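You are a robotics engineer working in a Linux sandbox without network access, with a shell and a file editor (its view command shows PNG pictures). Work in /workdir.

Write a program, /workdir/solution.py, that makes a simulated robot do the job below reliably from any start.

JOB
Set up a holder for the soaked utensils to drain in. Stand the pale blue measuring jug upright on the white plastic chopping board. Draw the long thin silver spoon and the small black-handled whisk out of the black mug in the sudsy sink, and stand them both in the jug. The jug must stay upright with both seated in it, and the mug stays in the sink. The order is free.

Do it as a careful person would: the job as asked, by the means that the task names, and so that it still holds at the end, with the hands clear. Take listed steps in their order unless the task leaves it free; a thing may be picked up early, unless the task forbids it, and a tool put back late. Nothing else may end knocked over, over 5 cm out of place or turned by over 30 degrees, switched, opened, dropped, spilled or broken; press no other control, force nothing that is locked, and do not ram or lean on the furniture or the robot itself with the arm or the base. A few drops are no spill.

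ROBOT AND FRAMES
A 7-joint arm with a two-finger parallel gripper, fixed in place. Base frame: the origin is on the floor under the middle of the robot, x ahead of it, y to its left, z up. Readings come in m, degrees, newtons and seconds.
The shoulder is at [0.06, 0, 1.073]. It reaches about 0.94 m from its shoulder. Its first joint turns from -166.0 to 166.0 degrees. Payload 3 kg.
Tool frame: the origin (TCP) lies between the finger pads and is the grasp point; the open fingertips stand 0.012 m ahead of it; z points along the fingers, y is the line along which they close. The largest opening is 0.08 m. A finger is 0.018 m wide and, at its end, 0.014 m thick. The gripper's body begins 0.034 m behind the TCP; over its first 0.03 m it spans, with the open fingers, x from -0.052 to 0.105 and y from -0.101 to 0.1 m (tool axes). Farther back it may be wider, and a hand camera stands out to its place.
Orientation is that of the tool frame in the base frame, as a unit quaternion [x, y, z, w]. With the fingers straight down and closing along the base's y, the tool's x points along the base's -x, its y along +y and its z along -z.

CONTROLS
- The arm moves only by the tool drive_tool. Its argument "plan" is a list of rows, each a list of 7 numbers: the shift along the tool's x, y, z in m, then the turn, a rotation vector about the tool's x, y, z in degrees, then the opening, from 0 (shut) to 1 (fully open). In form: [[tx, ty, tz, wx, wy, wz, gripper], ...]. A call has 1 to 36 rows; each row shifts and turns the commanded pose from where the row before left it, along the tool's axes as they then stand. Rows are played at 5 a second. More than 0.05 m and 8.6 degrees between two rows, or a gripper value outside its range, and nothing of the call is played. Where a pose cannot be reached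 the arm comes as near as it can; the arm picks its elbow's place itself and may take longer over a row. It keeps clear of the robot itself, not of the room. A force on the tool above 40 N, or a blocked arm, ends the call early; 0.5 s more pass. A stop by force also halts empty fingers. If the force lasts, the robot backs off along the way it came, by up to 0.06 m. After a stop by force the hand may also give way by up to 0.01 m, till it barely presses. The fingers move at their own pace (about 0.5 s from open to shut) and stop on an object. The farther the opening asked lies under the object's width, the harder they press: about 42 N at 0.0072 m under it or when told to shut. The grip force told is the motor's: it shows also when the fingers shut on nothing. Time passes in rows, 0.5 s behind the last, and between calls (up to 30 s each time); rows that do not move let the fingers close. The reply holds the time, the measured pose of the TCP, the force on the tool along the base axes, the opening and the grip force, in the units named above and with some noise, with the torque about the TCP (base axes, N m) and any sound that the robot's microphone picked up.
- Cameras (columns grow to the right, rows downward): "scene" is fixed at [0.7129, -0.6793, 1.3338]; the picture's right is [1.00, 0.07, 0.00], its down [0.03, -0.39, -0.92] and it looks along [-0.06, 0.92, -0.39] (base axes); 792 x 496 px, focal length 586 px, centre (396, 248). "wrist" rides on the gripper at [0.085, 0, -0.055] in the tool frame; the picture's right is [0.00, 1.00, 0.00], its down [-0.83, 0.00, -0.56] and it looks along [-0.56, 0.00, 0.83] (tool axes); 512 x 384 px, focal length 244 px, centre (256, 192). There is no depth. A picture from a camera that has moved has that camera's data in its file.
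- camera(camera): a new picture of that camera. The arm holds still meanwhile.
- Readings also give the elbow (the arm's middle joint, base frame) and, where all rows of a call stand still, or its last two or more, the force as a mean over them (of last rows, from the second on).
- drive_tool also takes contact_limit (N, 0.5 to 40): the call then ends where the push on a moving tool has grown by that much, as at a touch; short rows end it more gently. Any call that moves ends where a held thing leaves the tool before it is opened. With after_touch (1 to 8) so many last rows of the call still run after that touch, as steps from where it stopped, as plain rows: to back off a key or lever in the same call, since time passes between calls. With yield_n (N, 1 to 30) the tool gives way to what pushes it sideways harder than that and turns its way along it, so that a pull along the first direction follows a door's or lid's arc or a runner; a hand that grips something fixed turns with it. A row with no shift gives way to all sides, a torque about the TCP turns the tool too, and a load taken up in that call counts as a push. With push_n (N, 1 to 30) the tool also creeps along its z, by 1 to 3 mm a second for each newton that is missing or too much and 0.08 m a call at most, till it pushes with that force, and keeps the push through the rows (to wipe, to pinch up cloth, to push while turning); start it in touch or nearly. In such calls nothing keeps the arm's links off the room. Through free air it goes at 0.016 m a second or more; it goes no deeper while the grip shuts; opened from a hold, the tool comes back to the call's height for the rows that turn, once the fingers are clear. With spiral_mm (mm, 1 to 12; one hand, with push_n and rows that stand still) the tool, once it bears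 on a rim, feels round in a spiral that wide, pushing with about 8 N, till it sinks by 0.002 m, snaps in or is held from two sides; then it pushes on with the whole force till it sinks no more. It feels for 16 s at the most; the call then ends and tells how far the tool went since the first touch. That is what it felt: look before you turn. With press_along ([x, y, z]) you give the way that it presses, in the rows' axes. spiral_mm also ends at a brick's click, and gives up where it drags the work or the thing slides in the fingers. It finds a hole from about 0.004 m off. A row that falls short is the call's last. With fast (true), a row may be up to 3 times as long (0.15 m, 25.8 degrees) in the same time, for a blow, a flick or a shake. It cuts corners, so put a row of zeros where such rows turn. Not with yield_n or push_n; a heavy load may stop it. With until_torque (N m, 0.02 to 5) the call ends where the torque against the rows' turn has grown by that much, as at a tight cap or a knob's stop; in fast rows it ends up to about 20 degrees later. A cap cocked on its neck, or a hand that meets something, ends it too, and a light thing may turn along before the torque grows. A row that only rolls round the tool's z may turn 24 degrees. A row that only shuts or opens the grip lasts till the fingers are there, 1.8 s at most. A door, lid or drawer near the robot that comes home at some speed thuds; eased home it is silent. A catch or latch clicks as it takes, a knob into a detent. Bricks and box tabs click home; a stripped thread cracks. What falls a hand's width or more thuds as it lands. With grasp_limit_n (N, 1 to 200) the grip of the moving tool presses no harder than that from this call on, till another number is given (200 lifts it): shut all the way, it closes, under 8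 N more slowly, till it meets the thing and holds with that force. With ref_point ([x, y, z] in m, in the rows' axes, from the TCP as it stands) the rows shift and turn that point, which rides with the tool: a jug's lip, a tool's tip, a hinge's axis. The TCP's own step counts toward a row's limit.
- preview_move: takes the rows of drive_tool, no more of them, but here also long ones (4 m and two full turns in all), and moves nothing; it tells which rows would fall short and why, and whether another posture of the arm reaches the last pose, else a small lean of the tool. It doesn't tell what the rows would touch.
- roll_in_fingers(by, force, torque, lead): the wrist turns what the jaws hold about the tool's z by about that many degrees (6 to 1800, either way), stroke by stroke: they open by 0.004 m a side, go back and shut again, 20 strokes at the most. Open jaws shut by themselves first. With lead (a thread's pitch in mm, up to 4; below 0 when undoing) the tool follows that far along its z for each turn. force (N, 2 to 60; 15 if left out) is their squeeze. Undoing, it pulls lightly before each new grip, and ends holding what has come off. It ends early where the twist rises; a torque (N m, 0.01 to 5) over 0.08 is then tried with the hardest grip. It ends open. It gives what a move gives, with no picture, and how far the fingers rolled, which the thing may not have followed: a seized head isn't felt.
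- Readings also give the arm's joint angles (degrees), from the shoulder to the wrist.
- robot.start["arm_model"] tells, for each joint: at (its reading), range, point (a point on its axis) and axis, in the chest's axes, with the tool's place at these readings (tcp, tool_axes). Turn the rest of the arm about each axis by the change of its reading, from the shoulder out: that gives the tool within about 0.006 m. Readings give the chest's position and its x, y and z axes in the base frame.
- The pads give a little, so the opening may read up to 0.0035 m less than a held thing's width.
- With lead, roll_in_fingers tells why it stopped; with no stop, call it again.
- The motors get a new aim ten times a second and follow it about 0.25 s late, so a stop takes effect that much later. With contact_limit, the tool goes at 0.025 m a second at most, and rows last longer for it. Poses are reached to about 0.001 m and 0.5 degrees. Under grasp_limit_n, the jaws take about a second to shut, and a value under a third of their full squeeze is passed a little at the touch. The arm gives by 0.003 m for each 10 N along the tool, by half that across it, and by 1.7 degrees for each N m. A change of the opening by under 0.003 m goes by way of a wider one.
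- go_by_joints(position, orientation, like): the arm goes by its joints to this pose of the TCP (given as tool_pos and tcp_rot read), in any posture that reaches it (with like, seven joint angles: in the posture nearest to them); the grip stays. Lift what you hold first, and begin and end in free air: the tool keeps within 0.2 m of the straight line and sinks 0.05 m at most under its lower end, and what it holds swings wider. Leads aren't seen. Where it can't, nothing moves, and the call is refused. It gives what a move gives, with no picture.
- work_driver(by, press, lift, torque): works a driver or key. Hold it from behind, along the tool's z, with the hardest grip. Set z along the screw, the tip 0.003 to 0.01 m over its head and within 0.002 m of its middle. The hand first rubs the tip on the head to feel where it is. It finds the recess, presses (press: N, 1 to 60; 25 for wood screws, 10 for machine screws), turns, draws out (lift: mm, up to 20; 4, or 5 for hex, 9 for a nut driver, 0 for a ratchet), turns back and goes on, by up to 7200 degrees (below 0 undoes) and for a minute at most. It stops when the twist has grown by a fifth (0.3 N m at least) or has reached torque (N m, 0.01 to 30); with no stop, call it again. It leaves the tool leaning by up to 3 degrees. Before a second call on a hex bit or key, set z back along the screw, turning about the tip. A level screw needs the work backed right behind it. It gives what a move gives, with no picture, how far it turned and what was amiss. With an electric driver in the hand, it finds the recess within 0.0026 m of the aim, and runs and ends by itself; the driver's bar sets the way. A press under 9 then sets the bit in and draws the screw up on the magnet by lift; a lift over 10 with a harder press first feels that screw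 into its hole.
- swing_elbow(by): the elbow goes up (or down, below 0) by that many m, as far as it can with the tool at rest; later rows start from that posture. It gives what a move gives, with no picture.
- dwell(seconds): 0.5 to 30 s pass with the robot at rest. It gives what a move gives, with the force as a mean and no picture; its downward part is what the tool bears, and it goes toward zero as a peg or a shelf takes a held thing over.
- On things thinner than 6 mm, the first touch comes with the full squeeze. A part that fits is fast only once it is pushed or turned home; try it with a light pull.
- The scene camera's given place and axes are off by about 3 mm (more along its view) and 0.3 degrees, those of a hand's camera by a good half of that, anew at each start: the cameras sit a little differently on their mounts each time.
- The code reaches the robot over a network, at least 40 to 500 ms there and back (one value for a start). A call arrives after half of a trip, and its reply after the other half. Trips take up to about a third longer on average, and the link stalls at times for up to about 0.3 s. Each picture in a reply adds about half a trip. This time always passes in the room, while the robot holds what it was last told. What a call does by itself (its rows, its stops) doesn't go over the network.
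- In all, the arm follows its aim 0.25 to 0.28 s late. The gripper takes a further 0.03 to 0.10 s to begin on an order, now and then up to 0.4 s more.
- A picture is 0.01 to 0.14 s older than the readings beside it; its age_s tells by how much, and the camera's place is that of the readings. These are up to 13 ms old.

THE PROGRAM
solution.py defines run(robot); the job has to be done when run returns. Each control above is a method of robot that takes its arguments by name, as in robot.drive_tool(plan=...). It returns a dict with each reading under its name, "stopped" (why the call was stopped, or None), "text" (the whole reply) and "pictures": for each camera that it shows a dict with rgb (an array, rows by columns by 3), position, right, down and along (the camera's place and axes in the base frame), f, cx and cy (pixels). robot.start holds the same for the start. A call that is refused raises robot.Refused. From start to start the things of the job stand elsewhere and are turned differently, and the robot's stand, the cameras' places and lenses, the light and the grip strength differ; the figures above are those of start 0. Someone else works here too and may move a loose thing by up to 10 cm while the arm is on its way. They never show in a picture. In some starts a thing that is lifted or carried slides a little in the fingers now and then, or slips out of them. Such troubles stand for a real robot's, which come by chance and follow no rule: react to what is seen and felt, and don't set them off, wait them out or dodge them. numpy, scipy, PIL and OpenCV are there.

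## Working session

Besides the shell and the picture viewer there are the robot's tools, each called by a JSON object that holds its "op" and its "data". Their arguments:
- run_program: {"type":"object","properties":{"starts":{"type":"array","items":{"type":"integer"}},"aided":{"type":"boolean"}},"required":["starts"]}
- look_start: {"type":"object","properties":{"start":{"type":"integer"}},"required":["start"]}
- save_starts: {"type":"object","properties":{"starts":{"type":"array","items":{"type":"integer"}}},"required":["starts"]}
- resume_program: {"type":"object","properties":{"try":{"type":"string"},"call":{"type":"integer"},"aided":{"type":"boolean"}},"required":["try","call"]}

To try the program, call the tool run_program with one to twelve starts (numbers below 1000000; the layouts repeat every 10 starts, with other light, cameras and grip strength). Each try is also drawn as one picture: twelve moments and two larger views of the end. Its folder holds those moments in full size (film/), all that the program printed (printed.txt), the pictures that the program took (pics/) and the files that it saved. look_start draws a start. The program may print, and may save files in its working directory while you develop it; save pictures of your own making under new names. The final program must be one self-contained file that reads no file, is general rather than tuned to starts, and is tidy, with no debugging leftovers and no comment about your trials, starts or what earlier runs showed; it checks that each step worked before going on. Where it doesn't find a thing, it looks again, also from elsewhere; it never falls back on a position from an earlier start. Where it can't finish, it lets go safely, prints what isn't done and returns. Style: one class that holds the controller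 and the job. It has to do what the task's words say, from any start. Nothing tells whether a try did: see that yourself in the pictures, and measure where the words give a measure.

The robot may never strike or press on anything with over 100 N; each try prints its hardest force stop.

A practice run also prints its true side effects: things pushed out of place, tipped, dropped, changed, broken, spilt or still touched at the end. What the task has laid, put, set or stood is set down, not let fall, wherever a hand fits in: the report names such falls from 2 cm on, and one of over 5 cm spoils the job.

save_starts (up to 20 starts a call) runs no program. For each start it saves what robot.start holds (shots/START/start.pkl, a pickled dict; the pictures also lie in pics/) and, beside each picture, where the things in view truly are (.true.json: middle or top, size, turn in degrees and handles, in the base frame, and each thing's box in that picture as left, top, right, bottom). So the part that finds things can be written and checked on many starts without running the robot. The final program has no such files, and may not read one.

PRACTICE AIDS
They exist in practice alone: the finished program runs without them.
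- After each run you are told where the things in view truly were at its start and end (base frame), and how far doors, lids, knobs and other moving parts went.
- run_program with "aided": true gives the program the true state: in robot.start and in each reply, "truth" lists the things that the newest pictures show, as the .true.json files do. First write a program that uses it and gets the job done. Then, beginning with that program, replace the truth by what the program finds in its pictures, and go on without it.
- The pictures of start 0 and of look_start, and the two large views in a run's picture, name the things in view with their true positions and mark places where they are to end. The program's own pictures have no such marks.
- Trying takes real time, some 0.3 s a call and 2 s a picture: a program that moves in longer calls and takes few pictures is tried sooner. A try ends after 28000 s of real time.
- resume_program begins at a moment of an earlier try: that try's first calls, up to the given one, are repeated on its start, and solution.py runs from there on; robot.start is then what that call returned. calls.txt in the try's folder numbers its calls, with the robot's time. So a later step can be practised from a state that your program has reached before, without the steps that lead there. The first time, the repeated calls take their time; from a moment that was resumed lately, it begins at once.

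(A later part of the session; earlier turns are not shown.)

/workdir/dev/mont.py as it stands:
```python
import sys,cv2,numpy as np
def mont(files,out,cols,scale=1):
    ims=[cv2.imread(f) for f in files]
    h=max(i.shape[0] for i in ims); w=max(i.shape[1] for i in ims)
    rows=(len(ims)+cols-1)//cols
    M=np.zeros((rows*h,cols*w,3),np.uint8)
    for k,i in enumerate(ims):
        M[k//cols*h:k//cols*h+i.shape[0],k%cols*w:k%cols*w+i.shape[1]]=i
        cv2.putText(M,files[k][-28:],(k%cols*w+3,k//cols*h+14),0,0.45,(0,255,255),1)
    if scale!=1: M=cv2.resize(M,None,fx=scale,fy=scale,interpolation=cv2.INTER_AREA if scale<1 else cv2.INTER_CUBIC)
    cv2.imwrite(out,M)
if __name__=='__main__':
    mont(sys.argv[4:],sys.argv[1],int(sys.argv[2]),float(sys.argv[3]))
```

{"op": "run_program", "data": {"starts": [0], "aided": true}}

```text
start 0: the program ran to its end; ended at 24 s after 22 calls; force stops 0; side effects: none; picture: runs/003_start0/film.png
truly, at the start (base frame, m): measuring jug middle [0.519, 0.529, 0.972], turned 37.0 degrees; plastic board middle [0.5, 0.235, 0.905], turned 103.0 degrees; long spoon middle [0.907, -0.096, 0.87], turned -158.0 degrees; small whisk middle [0.863, -0.128, 0.845], turned 84.0 degrees
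truly, at the end (base frame, m): measuring jug middle [0.519, 0.529, 0.972], turned 37.0 degrees; plastic board middle [0.5, 0.235, 0.905], turned 103.0 degrees; long spoon middle [0.907, -0.096, 0.87], turned -158.0 degrees; small whisk middle [0.863, -0.128, 0.845], turned 84.0 degrees; sink stopper middle [0.97, -0.161, 0.92], turned -82.0 degrees; enamel dish middle [1.029, -0.04, 0.925], turned -70.0 degrees; bowl middle [0.841, -0.265, 0.882], turned -90.0 degrees; hot tap middle [1.0, -0.251, 0.96], turned to 0.0 degrees (shut 0.0, open 80.0); mug middle [0.846, -0.099, 0.798], turned -162.0 degrees; bowl middle [0.841, -0.265, 0.854], turned -90.0 degrees; bowl middle [0.841, -0.265, 0.826], turned -90.0 degrees; sponge middle [0.73, 0.135, 0.916]; washing-up liquid middle [1.075, 0.115, 1.012], turned -82.0 degrees; tap spout middle [0.94, -0.437, 1.127], turned to 50.0 degrees (shut -50.0, open 50.0); scouring pad middle [0.745, 0.255, 0.905]; spray bottle middle [1.065, 0.26, 1.035], turned -105.0 degrees
truly, parts that move: hot tap turns from 0 (shut) to 80 (open) degrees: 0 at the start, 0 to 0 on the way, 0 at the end; tap spout turns from -50 (shut) to 50 (open) degrees: 50 at the start, 50 to 50 on the way, 50 at the end; cold tap turns from 0 (shut) to 80 (open) degrees: 0 at the start, 0 to 0 on the way, 0 at the end
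s/003_start0 ['.link', 'solution.py', 'printed.txt', 'pics'] ['Refused', 'start']
move [0.45 0.3  1.3 ] err [-0.0001 -0.0018  0.0034] 0.0 None [48.3, -10.2, -9.5, 95.6, -1.6, 94.4, 38.8] t 2.0 [] [0.2, -0.5, 0.4]
['stopped', 'text', 'taken', 'truth', 'pictures']
time_s: 2.0
tool_pos: [0.4499, 0.2982, 1.3034]
tcp_rot: [0.0, 1.0, 0.0, 0.0]
ft_force: [0.2, -0.5, 0.4]
wrist_torque: [0.01, -0.01, -0.01]
opening: 0.08
finger_force: 0.1
joint angles: [48.3, -10.2, -9.5, 95.6, -1.6, 94.4, 38.8]
elbow: [0.0872, 0.0087, 1.3985]
joints allow a turn about the tool's z of: [80.0, -250.0]
chest position: [-0.0001, 0.0003, 1.073]
chest axes: [[1.0, -0.0001, 0.0001], [0.0001, 1.0, 0.0], [-0.0001, 0.0, 1.0]]
move [ 0.6  -0.1   1.25] err [ 0.0023  0.0005 -0.0026] 0.15 None [28.9, -1.7, -38.6, 94.1, -1.0, 87.1, 0.5] t 5.2 [] [0.6, -0.2, 0.8]
['stopped', 'text', 'taken', 'truth', 'pictures']
move [ 0.75 -0.12  1.1 ] err [ 0.0004  0.0023 -0.0007] 0.24 None [21.9, 25.3, -38.7, 88.4, 18.0, 62.4, -9.9] t 7.4 [] [0.0, 0.6, 0.4]
['stopped', 'text', 'taken', 'truth', 'pictures']
move [ 0.82 -0.12  1.03] err [-0.0022  0.0005 -0.0003] 0.33 None [18.0, 34.1, -32.7, 90.1, 27.4, 37.2, -14.7] t 8.9 [] [1.2, 0.9, 1.2]
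['stopped', 'text', 'taken', 'truth', 'pictures']
['stopped', 'text', 'taken', 'truth', 'pictures']
move [ 0.82 -0.05  1.03] err [-0.0017  0.0005 -0.0004] 0.59 None [34.6, 38.5, -45.6, 90.2, 21.0, 39.6, 17.4] t 10.7 [] [0.0, -0.1, 0.3]
['stopped', 'text', 'taken', 'truth', 'pictures']
move [ 0.6  -0.1   1.25] err [ 0.0008 -0.0036  0.0012] 0.54 None [47.3, -13.9, -51.6, 103.8, -11.7, 75.0, 7.7] t 13.3 [] [-0.1, -0.3, -0.4]
move [ 0.6  -0.1   1.25] err [-0.0003 -0.0008 -0.0018] 0.34 None [62.2, -21.0, -61.1, 104.2, -21.1, 76.6, -75.9] t 16.5 [] [0.6, 0.0, -0.1]
['stopped', 'text', 'taken', 'truth', 'pictures']
move [ 0.6  -0.1   1.25] err [ 0.0007  0.0013 -0.0012] 0.2 None [59.1, -46.3, -55.1, 128.7, -64.8, 46.4, -133.4] t 19.8 [] [-0.1, -0.7, 0.0]
['stopped', 'text', 'taken', 'truth', 'pictures']
move [ 0.78 -0.11  1.05] err [-0.0016  0.0008  0.0006] 0.39 None [110.9, -43.0, -113.9, 105.9, -109.2, 22.4, -102.4] t 22.1 [] [-0.6, 0.7, -0.8]
['stopped', 'text', 'taken', 'truth', 'pictures']
['stopped', 'text', 'taken', 'truth', 'pictures']
move [ 0.85 -0.1   1.02] err [-0.0012 -0.0015  0.0001] 0.3 None [123.3, -55.2, -118.7, 90.6, -108.9, 25.4, -109.7] t 23.6 [] [-0.1, -0.1, -0.6]
['stopped', 'text', 'taken', 'truth', 'pictures']
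['stopped', 'text', 'taken', 'truth', 'pictures']
```

```bash
cd /workdir; ls -R runs/003_start0; cat runs/003_start0/calls.txt | cut -c1-200; python3 dev/mont.py dev/m1.png 3 1 runs/003_start0/pics/*wrist.png
```

```text
runs/003_start0:
calls.txt
film
film.png
pics
printed.txt
solution.py

runs/003_start0/film:
00_0s.png
01_5s.png
02_5s.png
03_9s.png
04_17s.png
05_17s.png
06_22s.png
07_22s.png
08_22s.png
09_24s.png
10_24s.png
11_24s.png

runs/003_start0/pics:
000_scene.json
000_scene.png
000_wrist.json
000_wrist.png
002_wrist.json
002_wrist.png
005_wrist.json
005_wrist.png
007_wrist.json
007_wrist.png
009_wrist.json
009_wrist.png
010_scene.json
010_scene.png
012_wrist.json
012_wrist.png
016_wrist.json
016_wrist.png
018_wrist.json
018_wrist.png
021_wrist.json
021_wrist.png
022_scene.json
022_scene.png
024_wrist.json
024_wrist.png
025_scene.json
025_scene.png
1 2.0 s drive_tool
2 2.1 s camera
3 5.2 s drive_tool
4 5.3 s camera
5 7.4 s drive_tool
6 7.5 s camera
7 8.9 s drive_tool
8 9.0 s camera
9 9.1 s camera
10 10.7 s drive_tool
11 10.8 s camera
12 13.3 s drive_tool
13 16.5 s drive_tool
14 16.6 s camera
15 19.8 s drive_tool
16 19.9 s camera
17 22.1 s drive_tool
18 22.2 s camera
19 22.4 s camera
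20 23.6 s drive_tool
21 23.7 s camera
22 23.9 s camera
```

View /workdir/dev/m1.png

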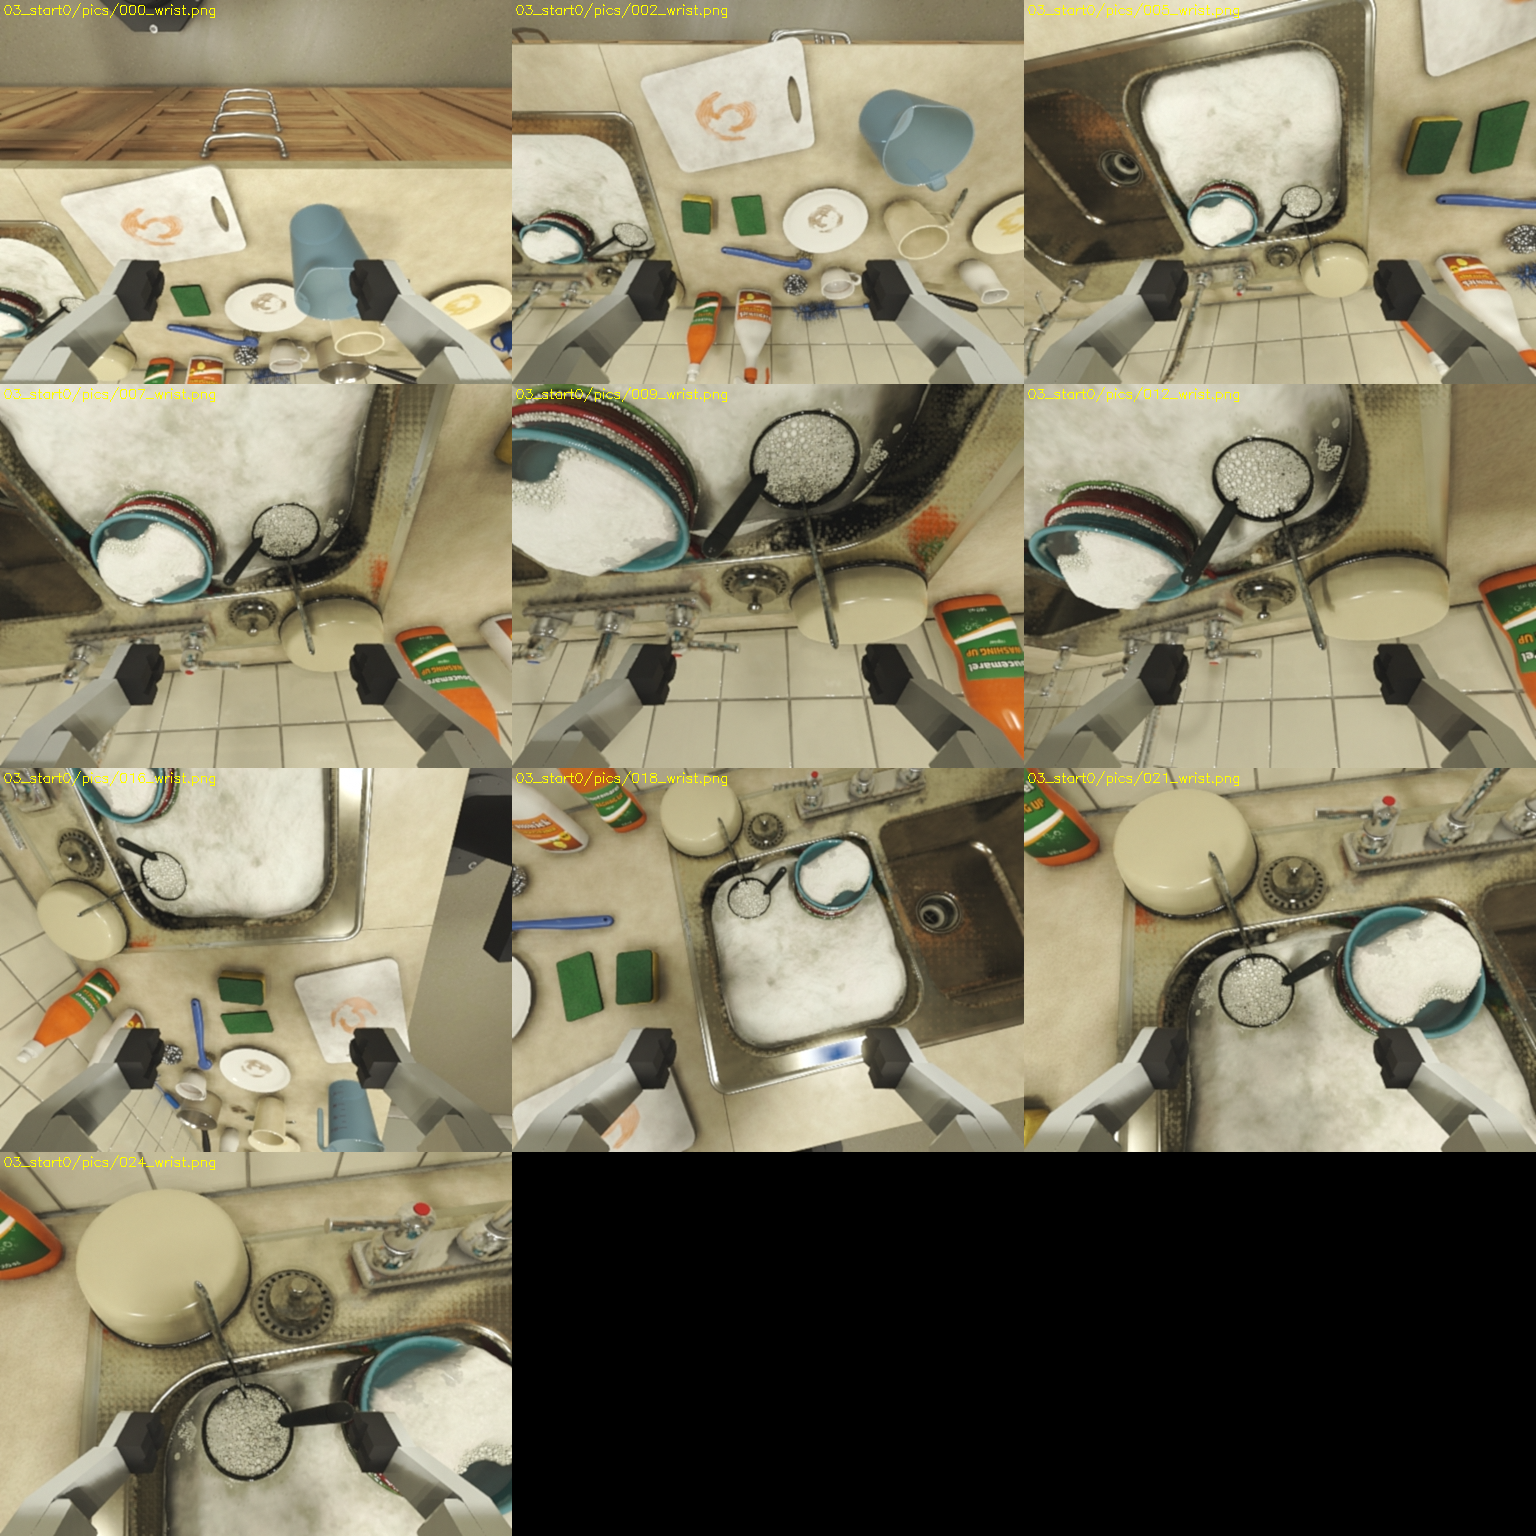

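View /workdir/runs/003_start0/film.png

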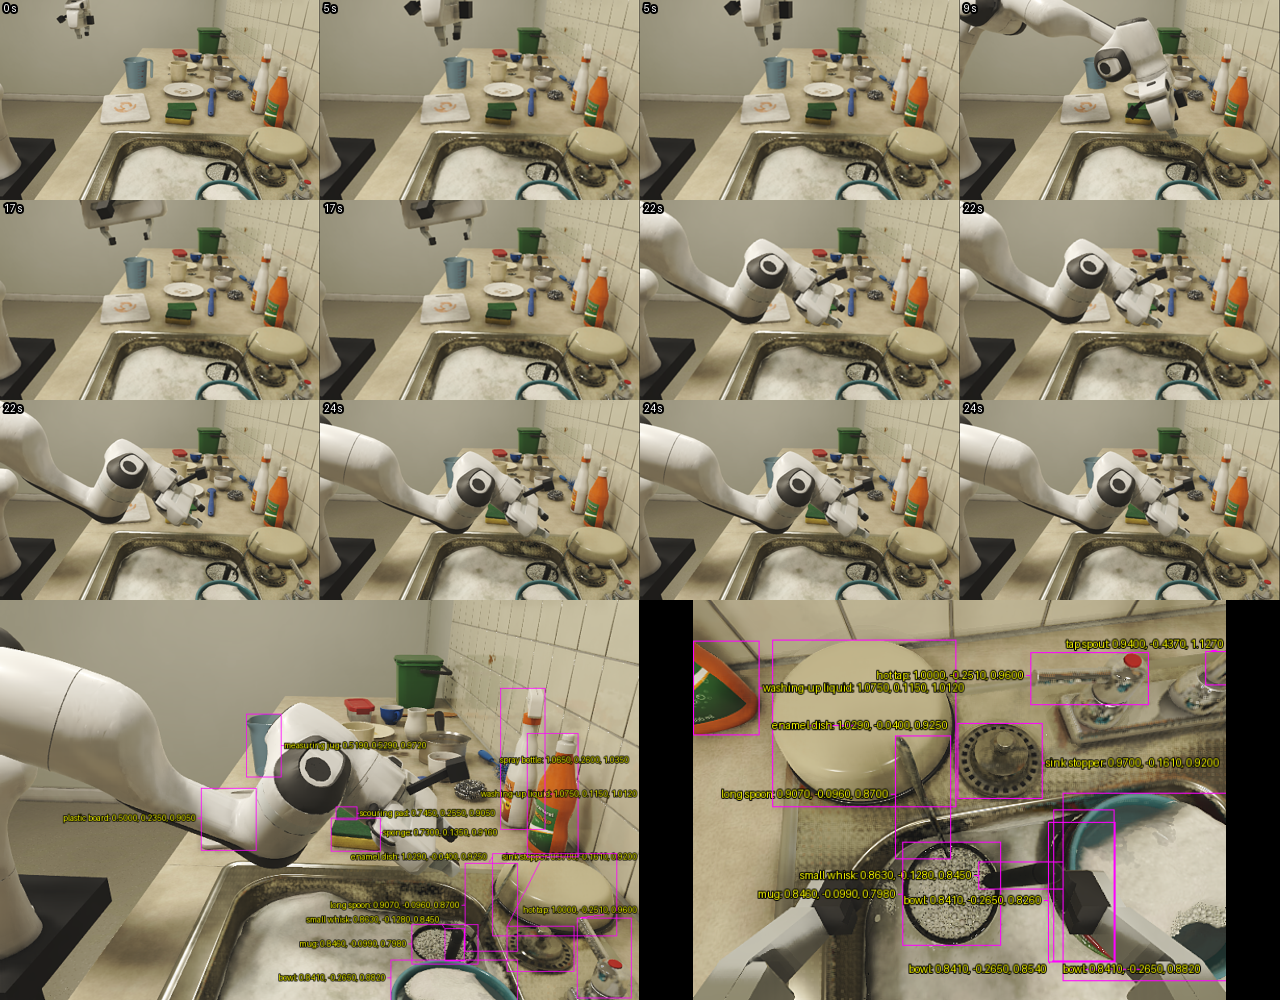

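```bash
cd /workdir; cat > dev/u.py <<'E'
import json,cv2,numpy as np,glob,pickle
def load(f):
    f=f.replace('.png','')
    c=json.load(open(f+'.json'))
    for k in('position','right','down','along'): c[k]=np.array(c[k])
    c['rgb']=cv2.imread(f+'.png')[:,:,::-1].copy(); c['file']=f
    return c
def proj(c,P):
    d=np.asarray(P,float)-c['position']; z=d@c['along']
    return np.stack([c['cx']+c['f']*(d@c['right'])/z,c['cy']+c['f']*(d@c['down'])/z],-1)
def ray(c,u,v):
    d=c['along']+c['right']*(u-c['cx'])/c['f']+c['down']*(v-c['cy'])/c['f']; return d/np.linalg.norm(d)
def tri(obs):
    A=np.zeros((3,3));b=np.zeros(3)
    for c,u,v in obs:
        d=ray(c,u,v);M=np.eye(3)-np.outer(d,d);A+=M;b+=M@c['position']
    P=np.linalg.solve(A,b); return P,[np.round(proj(c,P)-(u,v),1) for c,u,v in obs]
def crop(c,x0,y0,w,h,s):
    return cv2.resize(c['rgb'][y0:y0+h,x0:x0+w,::-1],None,fx=s,fy=s,interpolation=cv2.INTER_CUBIC)
E
cd dev; python3 - <<'E'
from u import *
L=lambda n:load(f'../runs/003_start0/pics/{n:03d}_wrist')
a,b,c,d,e,f=L(9),L(12),L(21),L(24),L(7),L(16)
print('spoon top',tri([(a,323,263),(b,301,265),(c,188,85),(d,198,129),(e,313,269),(f,78,149)]))
print('spoon rim',tri([(a,295,123),(b,258,127),(c,227,186),(d,244,238),(e,290,175)]))
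print('whisk top',tri([(a,197,172),(b,163,199),(c,306,188),(d,354,260),(e,227,200),(f,119,72)]))
print('whisk rim',tri([(a,248,96),(b,207,121),(c,262,212),(d,283,268),(e,260,155)]))
print('mug',tri([(a,293,73),(b,239,95),(c,232,222),(d,248,279),(e,286,147),(f,163,107)]))
cv2.imwrite('m1.png',np.vstack([np.hstack([crop(a,180,20,200,256,3),crop(b,150,30,200,256,3)]),np.hstack([crop(c,150,50,200,230,3),crop(d,165,110,200,230,3)])]))
E
```

```text
spoon top (array([ 0.95426345, -0.0787035 ,  0.98621931]), [array([0.6, 0.2]), array([-0.7, -0.9]), array([-1.2, -0.6]), array([-1.2,  0.3]), array([-0.2,  1. ]), array([ 0.2, -1. ])])
spoon rim (array([ 0.904666  , -0.09312964,  0.85252725]), [array([-1.4, -1.2]), array([2.8, 4.7]), array([0.6, 3.3]), array([-2.7, -1.2]), array([-1.6, -0.9])])
whisk top (array([ 0.85885055, -0.17153558,  0.93783642]), [array([-2. , -0.7]), array([-1.2,  0.8]), array([ 0.6, -0.8]), array([-4.1, -0.8]), array([-1. , -0.4]), array([0.2, 1.1])])
whisk rim (array([ 0.86418862, -0.13216002,  0.85303748]), [array([ 1.2, -1. ]), array([1.9, 0. ]), array([0.4, 1.3]), array([0.6, 0.4]), array([-1.1,  1.4])])
mug (array([ 0.86192055, -0.09305972,  0.8413612 ]), [array([-2.2,  5.2]), array([0.7, 1.2]), array([1. , 0.5]), array([-0.3, -1.5]), array([-0.7, -0.4]), array([3.2, 1.5])])
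```

View /workdir/dev/m1.png

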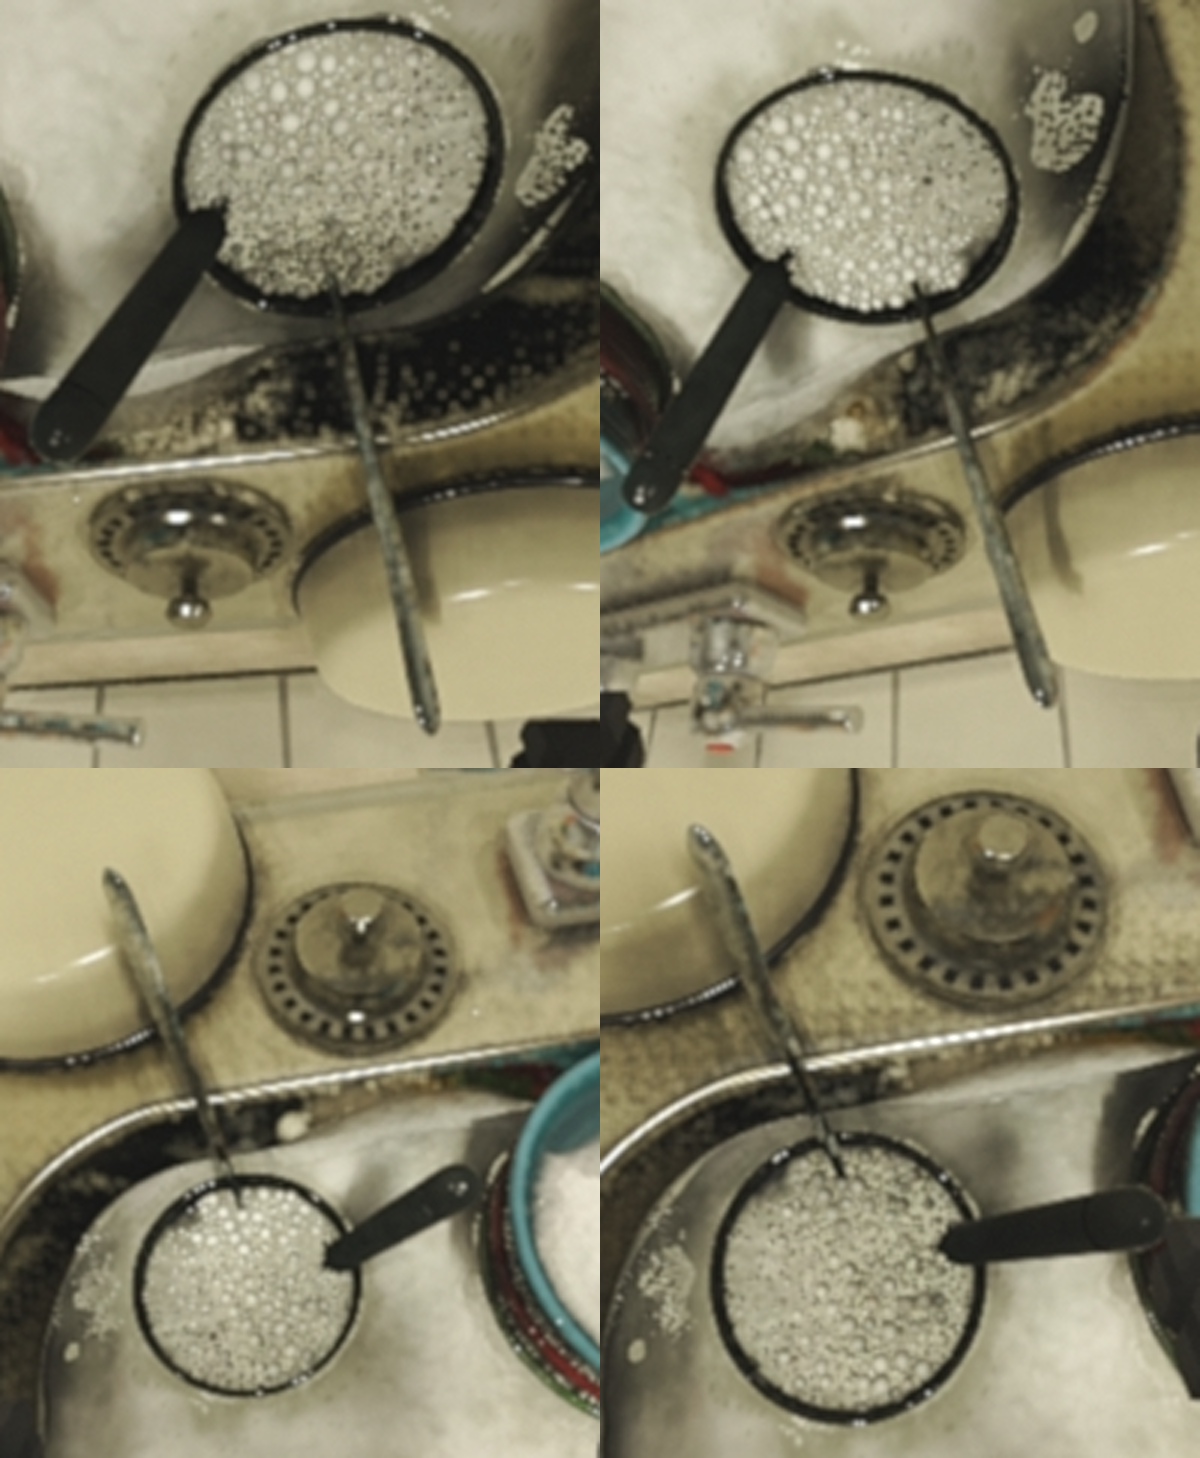

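```bash
cd /workdir/dev; cat >> u.py <<'E'
def circ(c,r,n=90):
    t=np.linspace(0,2*np.pi,n); return np.array(c)+r*np.stack([np.cos(t),np.sin(t),0*t],1)
def draw(c,curves,x0,y0,w,h,s,col=(0,0,255)):
    im=crop(c,x0,y0,w,h,s)
    for P in curves:
        for u,v in (proj(c,P)-(x0,y0)+0.0)*s: cv2.circle(im,(int(u),int(v)),1,col,-1)
    return im
def ortho(c,z,x0,x1,y0,y1,res):
    X,Y=np.meshgrid(np.arange(x0,x1,res),np.arange(y1,y0,-res))
    uv=(proj(c,np.stack([X,Y,0*X+z],-1))-0.5).astype(np.float32)
    return cv2.remap(c['rgb'][:,:,::-1].copy(),uv[...,0],uv[...,1],cv2.INTER_CUBIC)
def jugaxis(t,off=0.0205):
    a=np.radians(t['yaw']); return np.array(t['centre'][:2])-off*np.array([np.cos(a),np.sin(a)])
E
python3 - <<'E'
from u import *
ims=[]
for s,k in((3,'scene'),(4,'scene'),(9,'scene'),(2,'scene'),(5,'wrist'),(12,'scene')):
    c=load(f'../shots/{s}/pics/000_{k}'); t=json.load(open(f'../shots/{s}/pics/000_{k}.true.json'))['things'][0]
    x,y=jugaxis(t); u,v=proj(c,[x,y,0.972]); H,W=c['rgb'].shape[:2]
    a=np.radians(t['yaw']); e=np.array([np.cos(a),np.sin(a),0])
    ims.append(draw(c,[circ([x,y,0.9],0.046),circ([x,y,1.045],0.058),np.array([[x,y,1.045]])+np.outer([-0.066,0.107],e),np.array(t['handles'])],int(np.clip(u-100,0,W-200)),int(np.clip(v-100,0,H-200)),200,200,2.6))
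cv2.imwrite('m1.png',np.vstack([np.hstack(ims[:3]),np.hstack(ims[3:])]))
L=lambda n:load(f'../runs/003_start0/pics/{n:03d}_wrist')
ims=[draw(L(n),[circ([0.862,-0.094,0.847],0.043),circ([0.841,-0.265,0.908],0.072)],0,0,512,300,1.5) for n in (7,12,21,24)]
cv2.imwrite('m2.png',np.vstack([np.hstack(ims[:2]),np.hstack(ims[2:])]))
ims=[crop(load(f'../shots/{s}/pics/000_scene'),x,y,230,200,2.3) for s,x,y in((9,435,0),(10,150,0),(3,520,0))]
cv2.imwrite('m3.png',np.hstack(ims))
E
```

```text
(no output)
```

View /workdir/dev/m1.png

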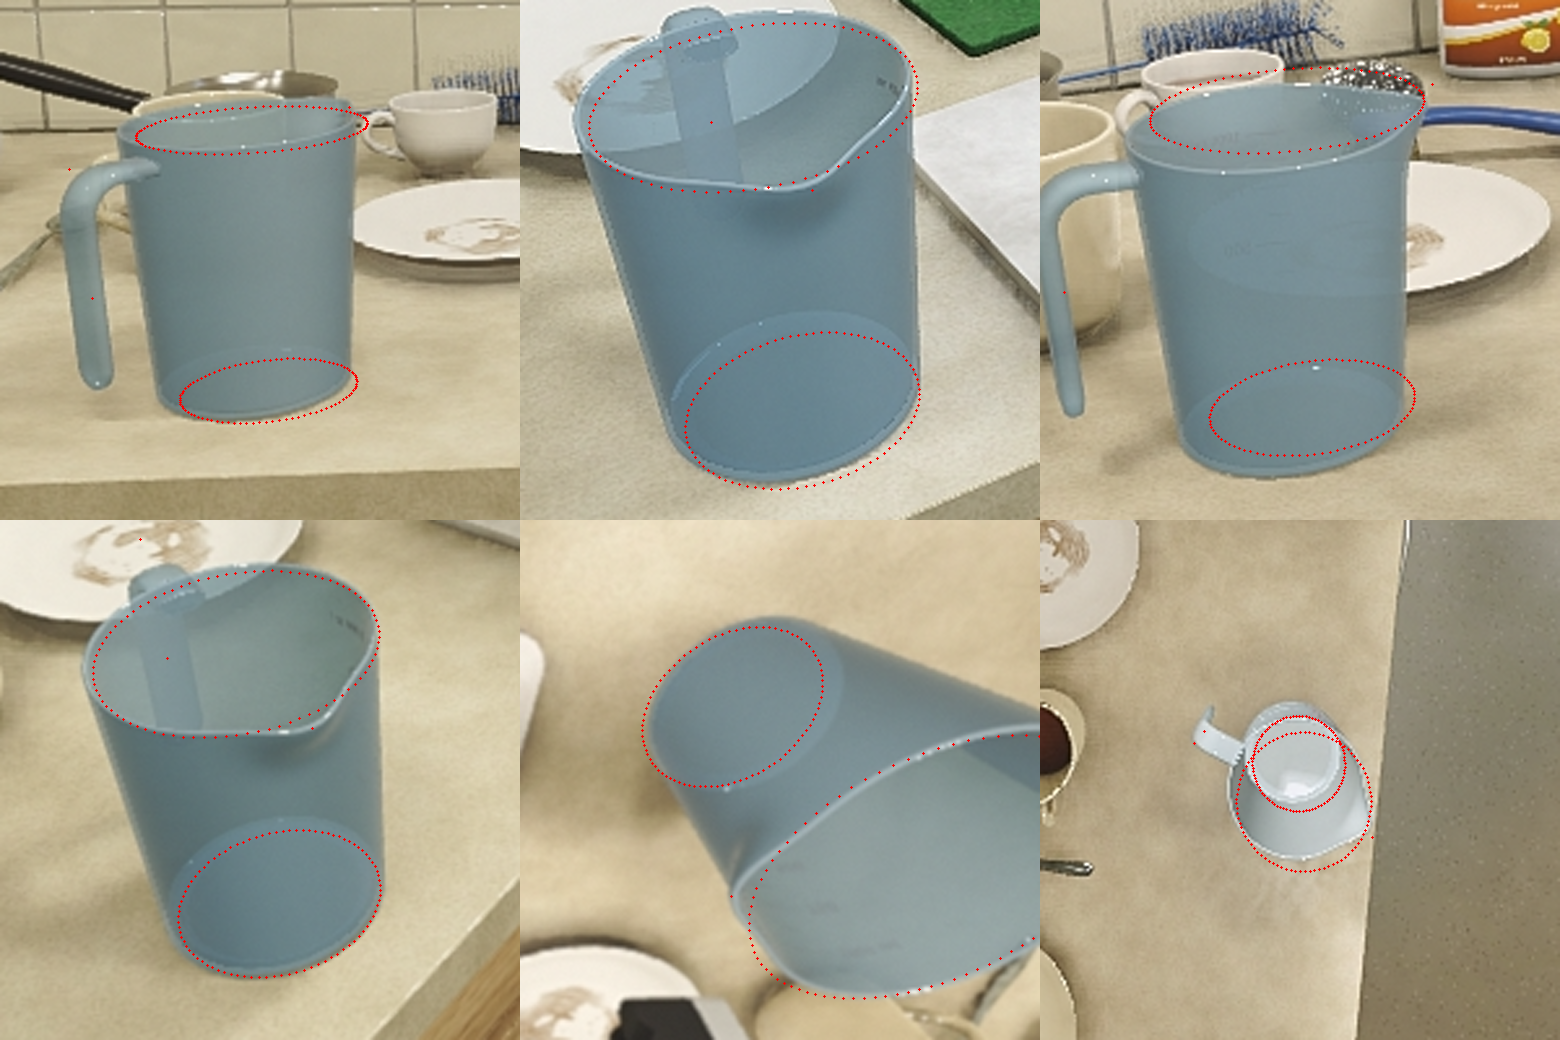

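View /workdir/dev/m2.png

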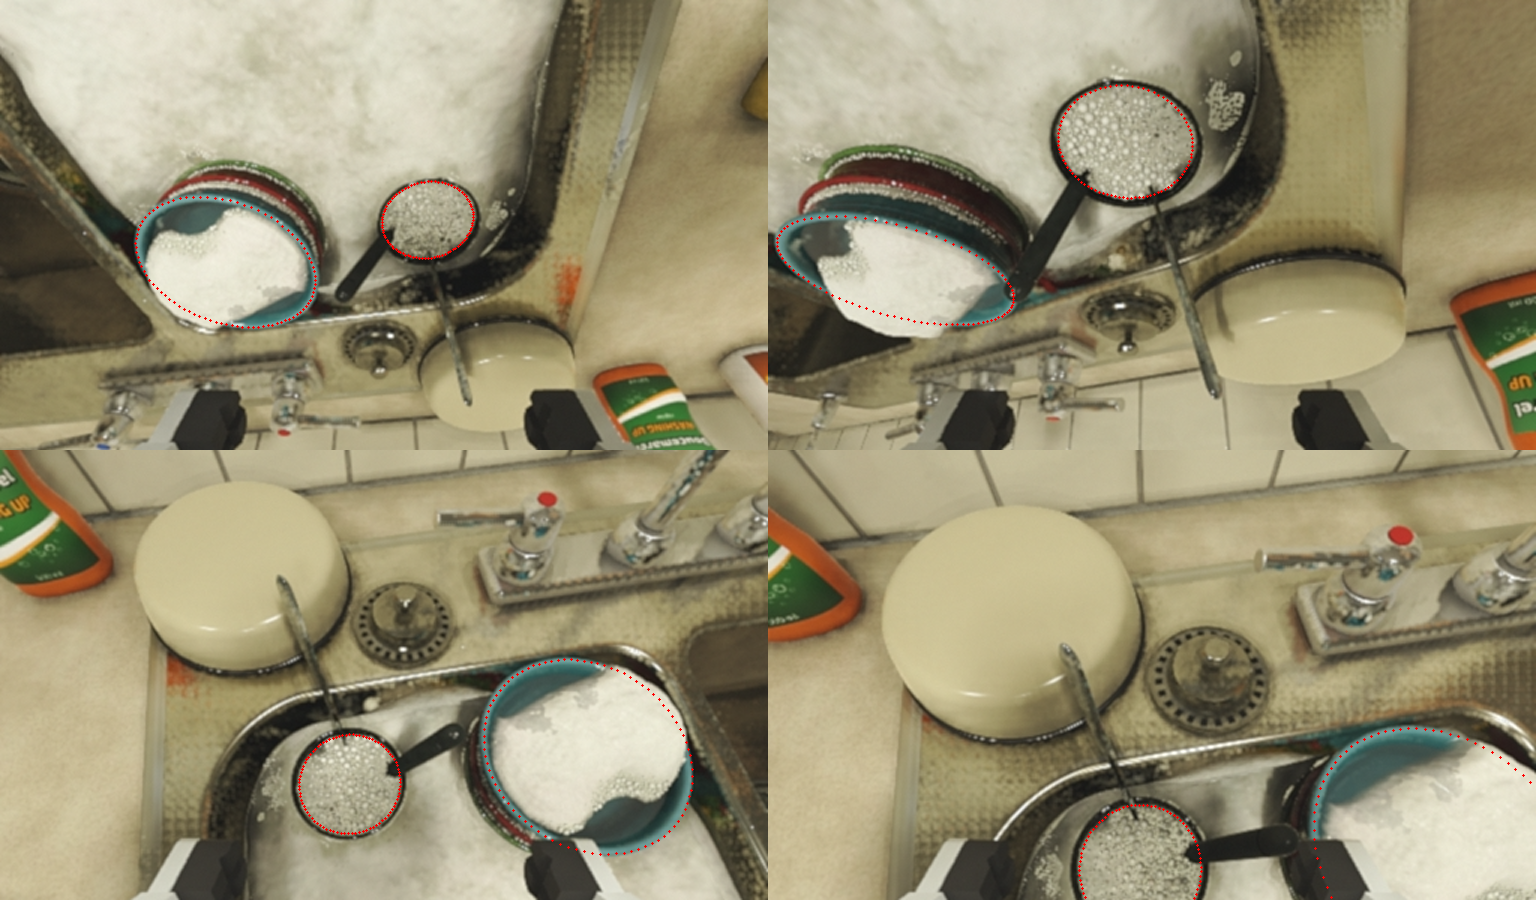

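View /workdir/dev/m3.png

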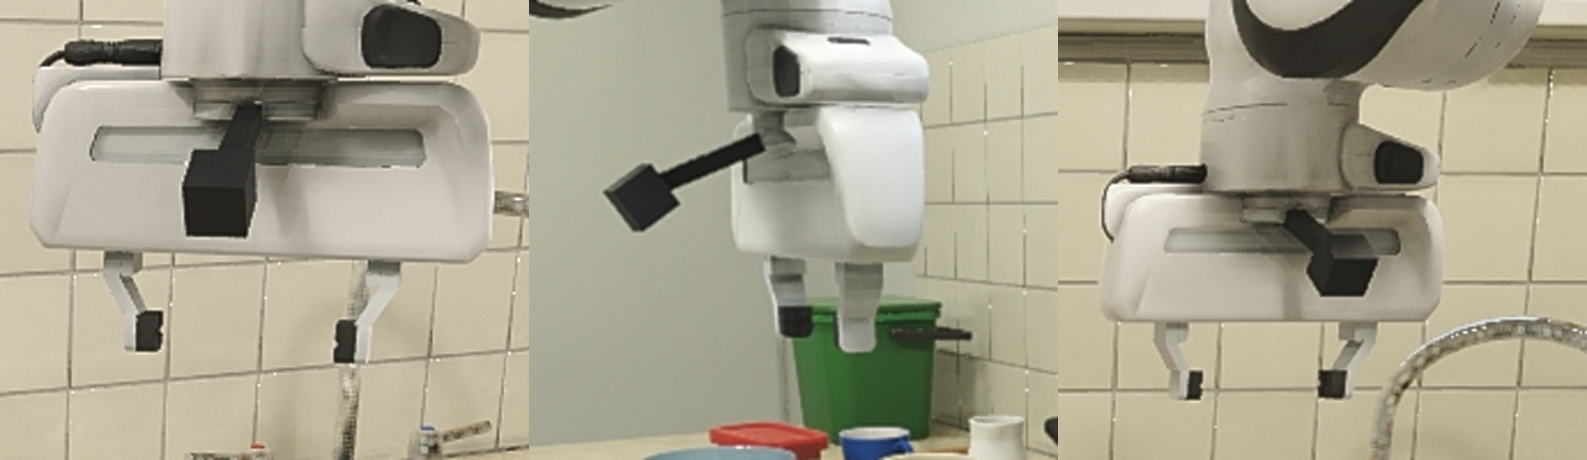

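{"op": "save_starts", "data": {"starts": [20,21,22,23,24,25,26,27,28,29,30,31,32,33,34,35,36,37,38,39]}}

```text
shots/20: start.pkl, pics/000_scene.true.json, pics/000_wrist.true.json
shots/21: start.pkl, pics/000_scene.true.json, pics/000_wrist.true.json
shots/22: start.pkl, pics/000_scene.true.json, pics/000_wrist.true.json
shots/23: start.pkl, pics/000_scene.true.json, pics/000_wrist.true.json
shots/24: start.pkl, pics/000_scene.true.json, pics/000_wrist.true.json
shots/25: start.pkl, pics/000_scene.true.json, pics/000_wrist.true.json
shots/26: start.pkl, pics/000_scene.true.json, pics/000_wrist.true.json
shots/27: start.pkl, pics/000_scene.true.json, pics/000_wrist.true.json
shots/28: start.pkl, pics/000_scene.true.json, pics/000_wrist.true.json
shots/29: start.pkl, pics/000_scene.true.json, pics/000_wrist.true.json
shots/30: start.pkl, pics/000_scene.true.json, pics/000_wrist.true.json
shots/31: start.pkl, pics/000_scene.true.json, pics/000_wrist.true.json
shots/32: start.pkl, pics/000_scene.true.json, pics/000_wrist.true.json
shots/33: start.pkl, pics/000_scene.true.json, pics/000_wrist.true.json
shots/34: start.pkl, pics/000_scene.true.json, pics/000_wrist.true.json
shots/35: start.pkl, pics/000_scene.true.json, pics/000_wrist.true.json
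shots/36: start.pkl, pics/000_scene.true.json, pics/000_wrist.true.json
shots/37: start.pkl, pics/000_scene.true.json, pics/000_wrist.true.json
shots/38: start.pkl, pics/000_scene.true.json, pics/000_wrist.true.json
shots/39: start.pkl, pics/000_scene.true.json, pics/000_wrist.true.json
```

```bash
cd /workdir; python3 dev/mont.py dev/m1.png 5 0.4 shots/{13..39}/pics/000_scene.png; python3 dev/mont.py dev/m2.png 6 0.5 shots/{12..39}/pics/000_wrist.png
```

```text
(no output)
```

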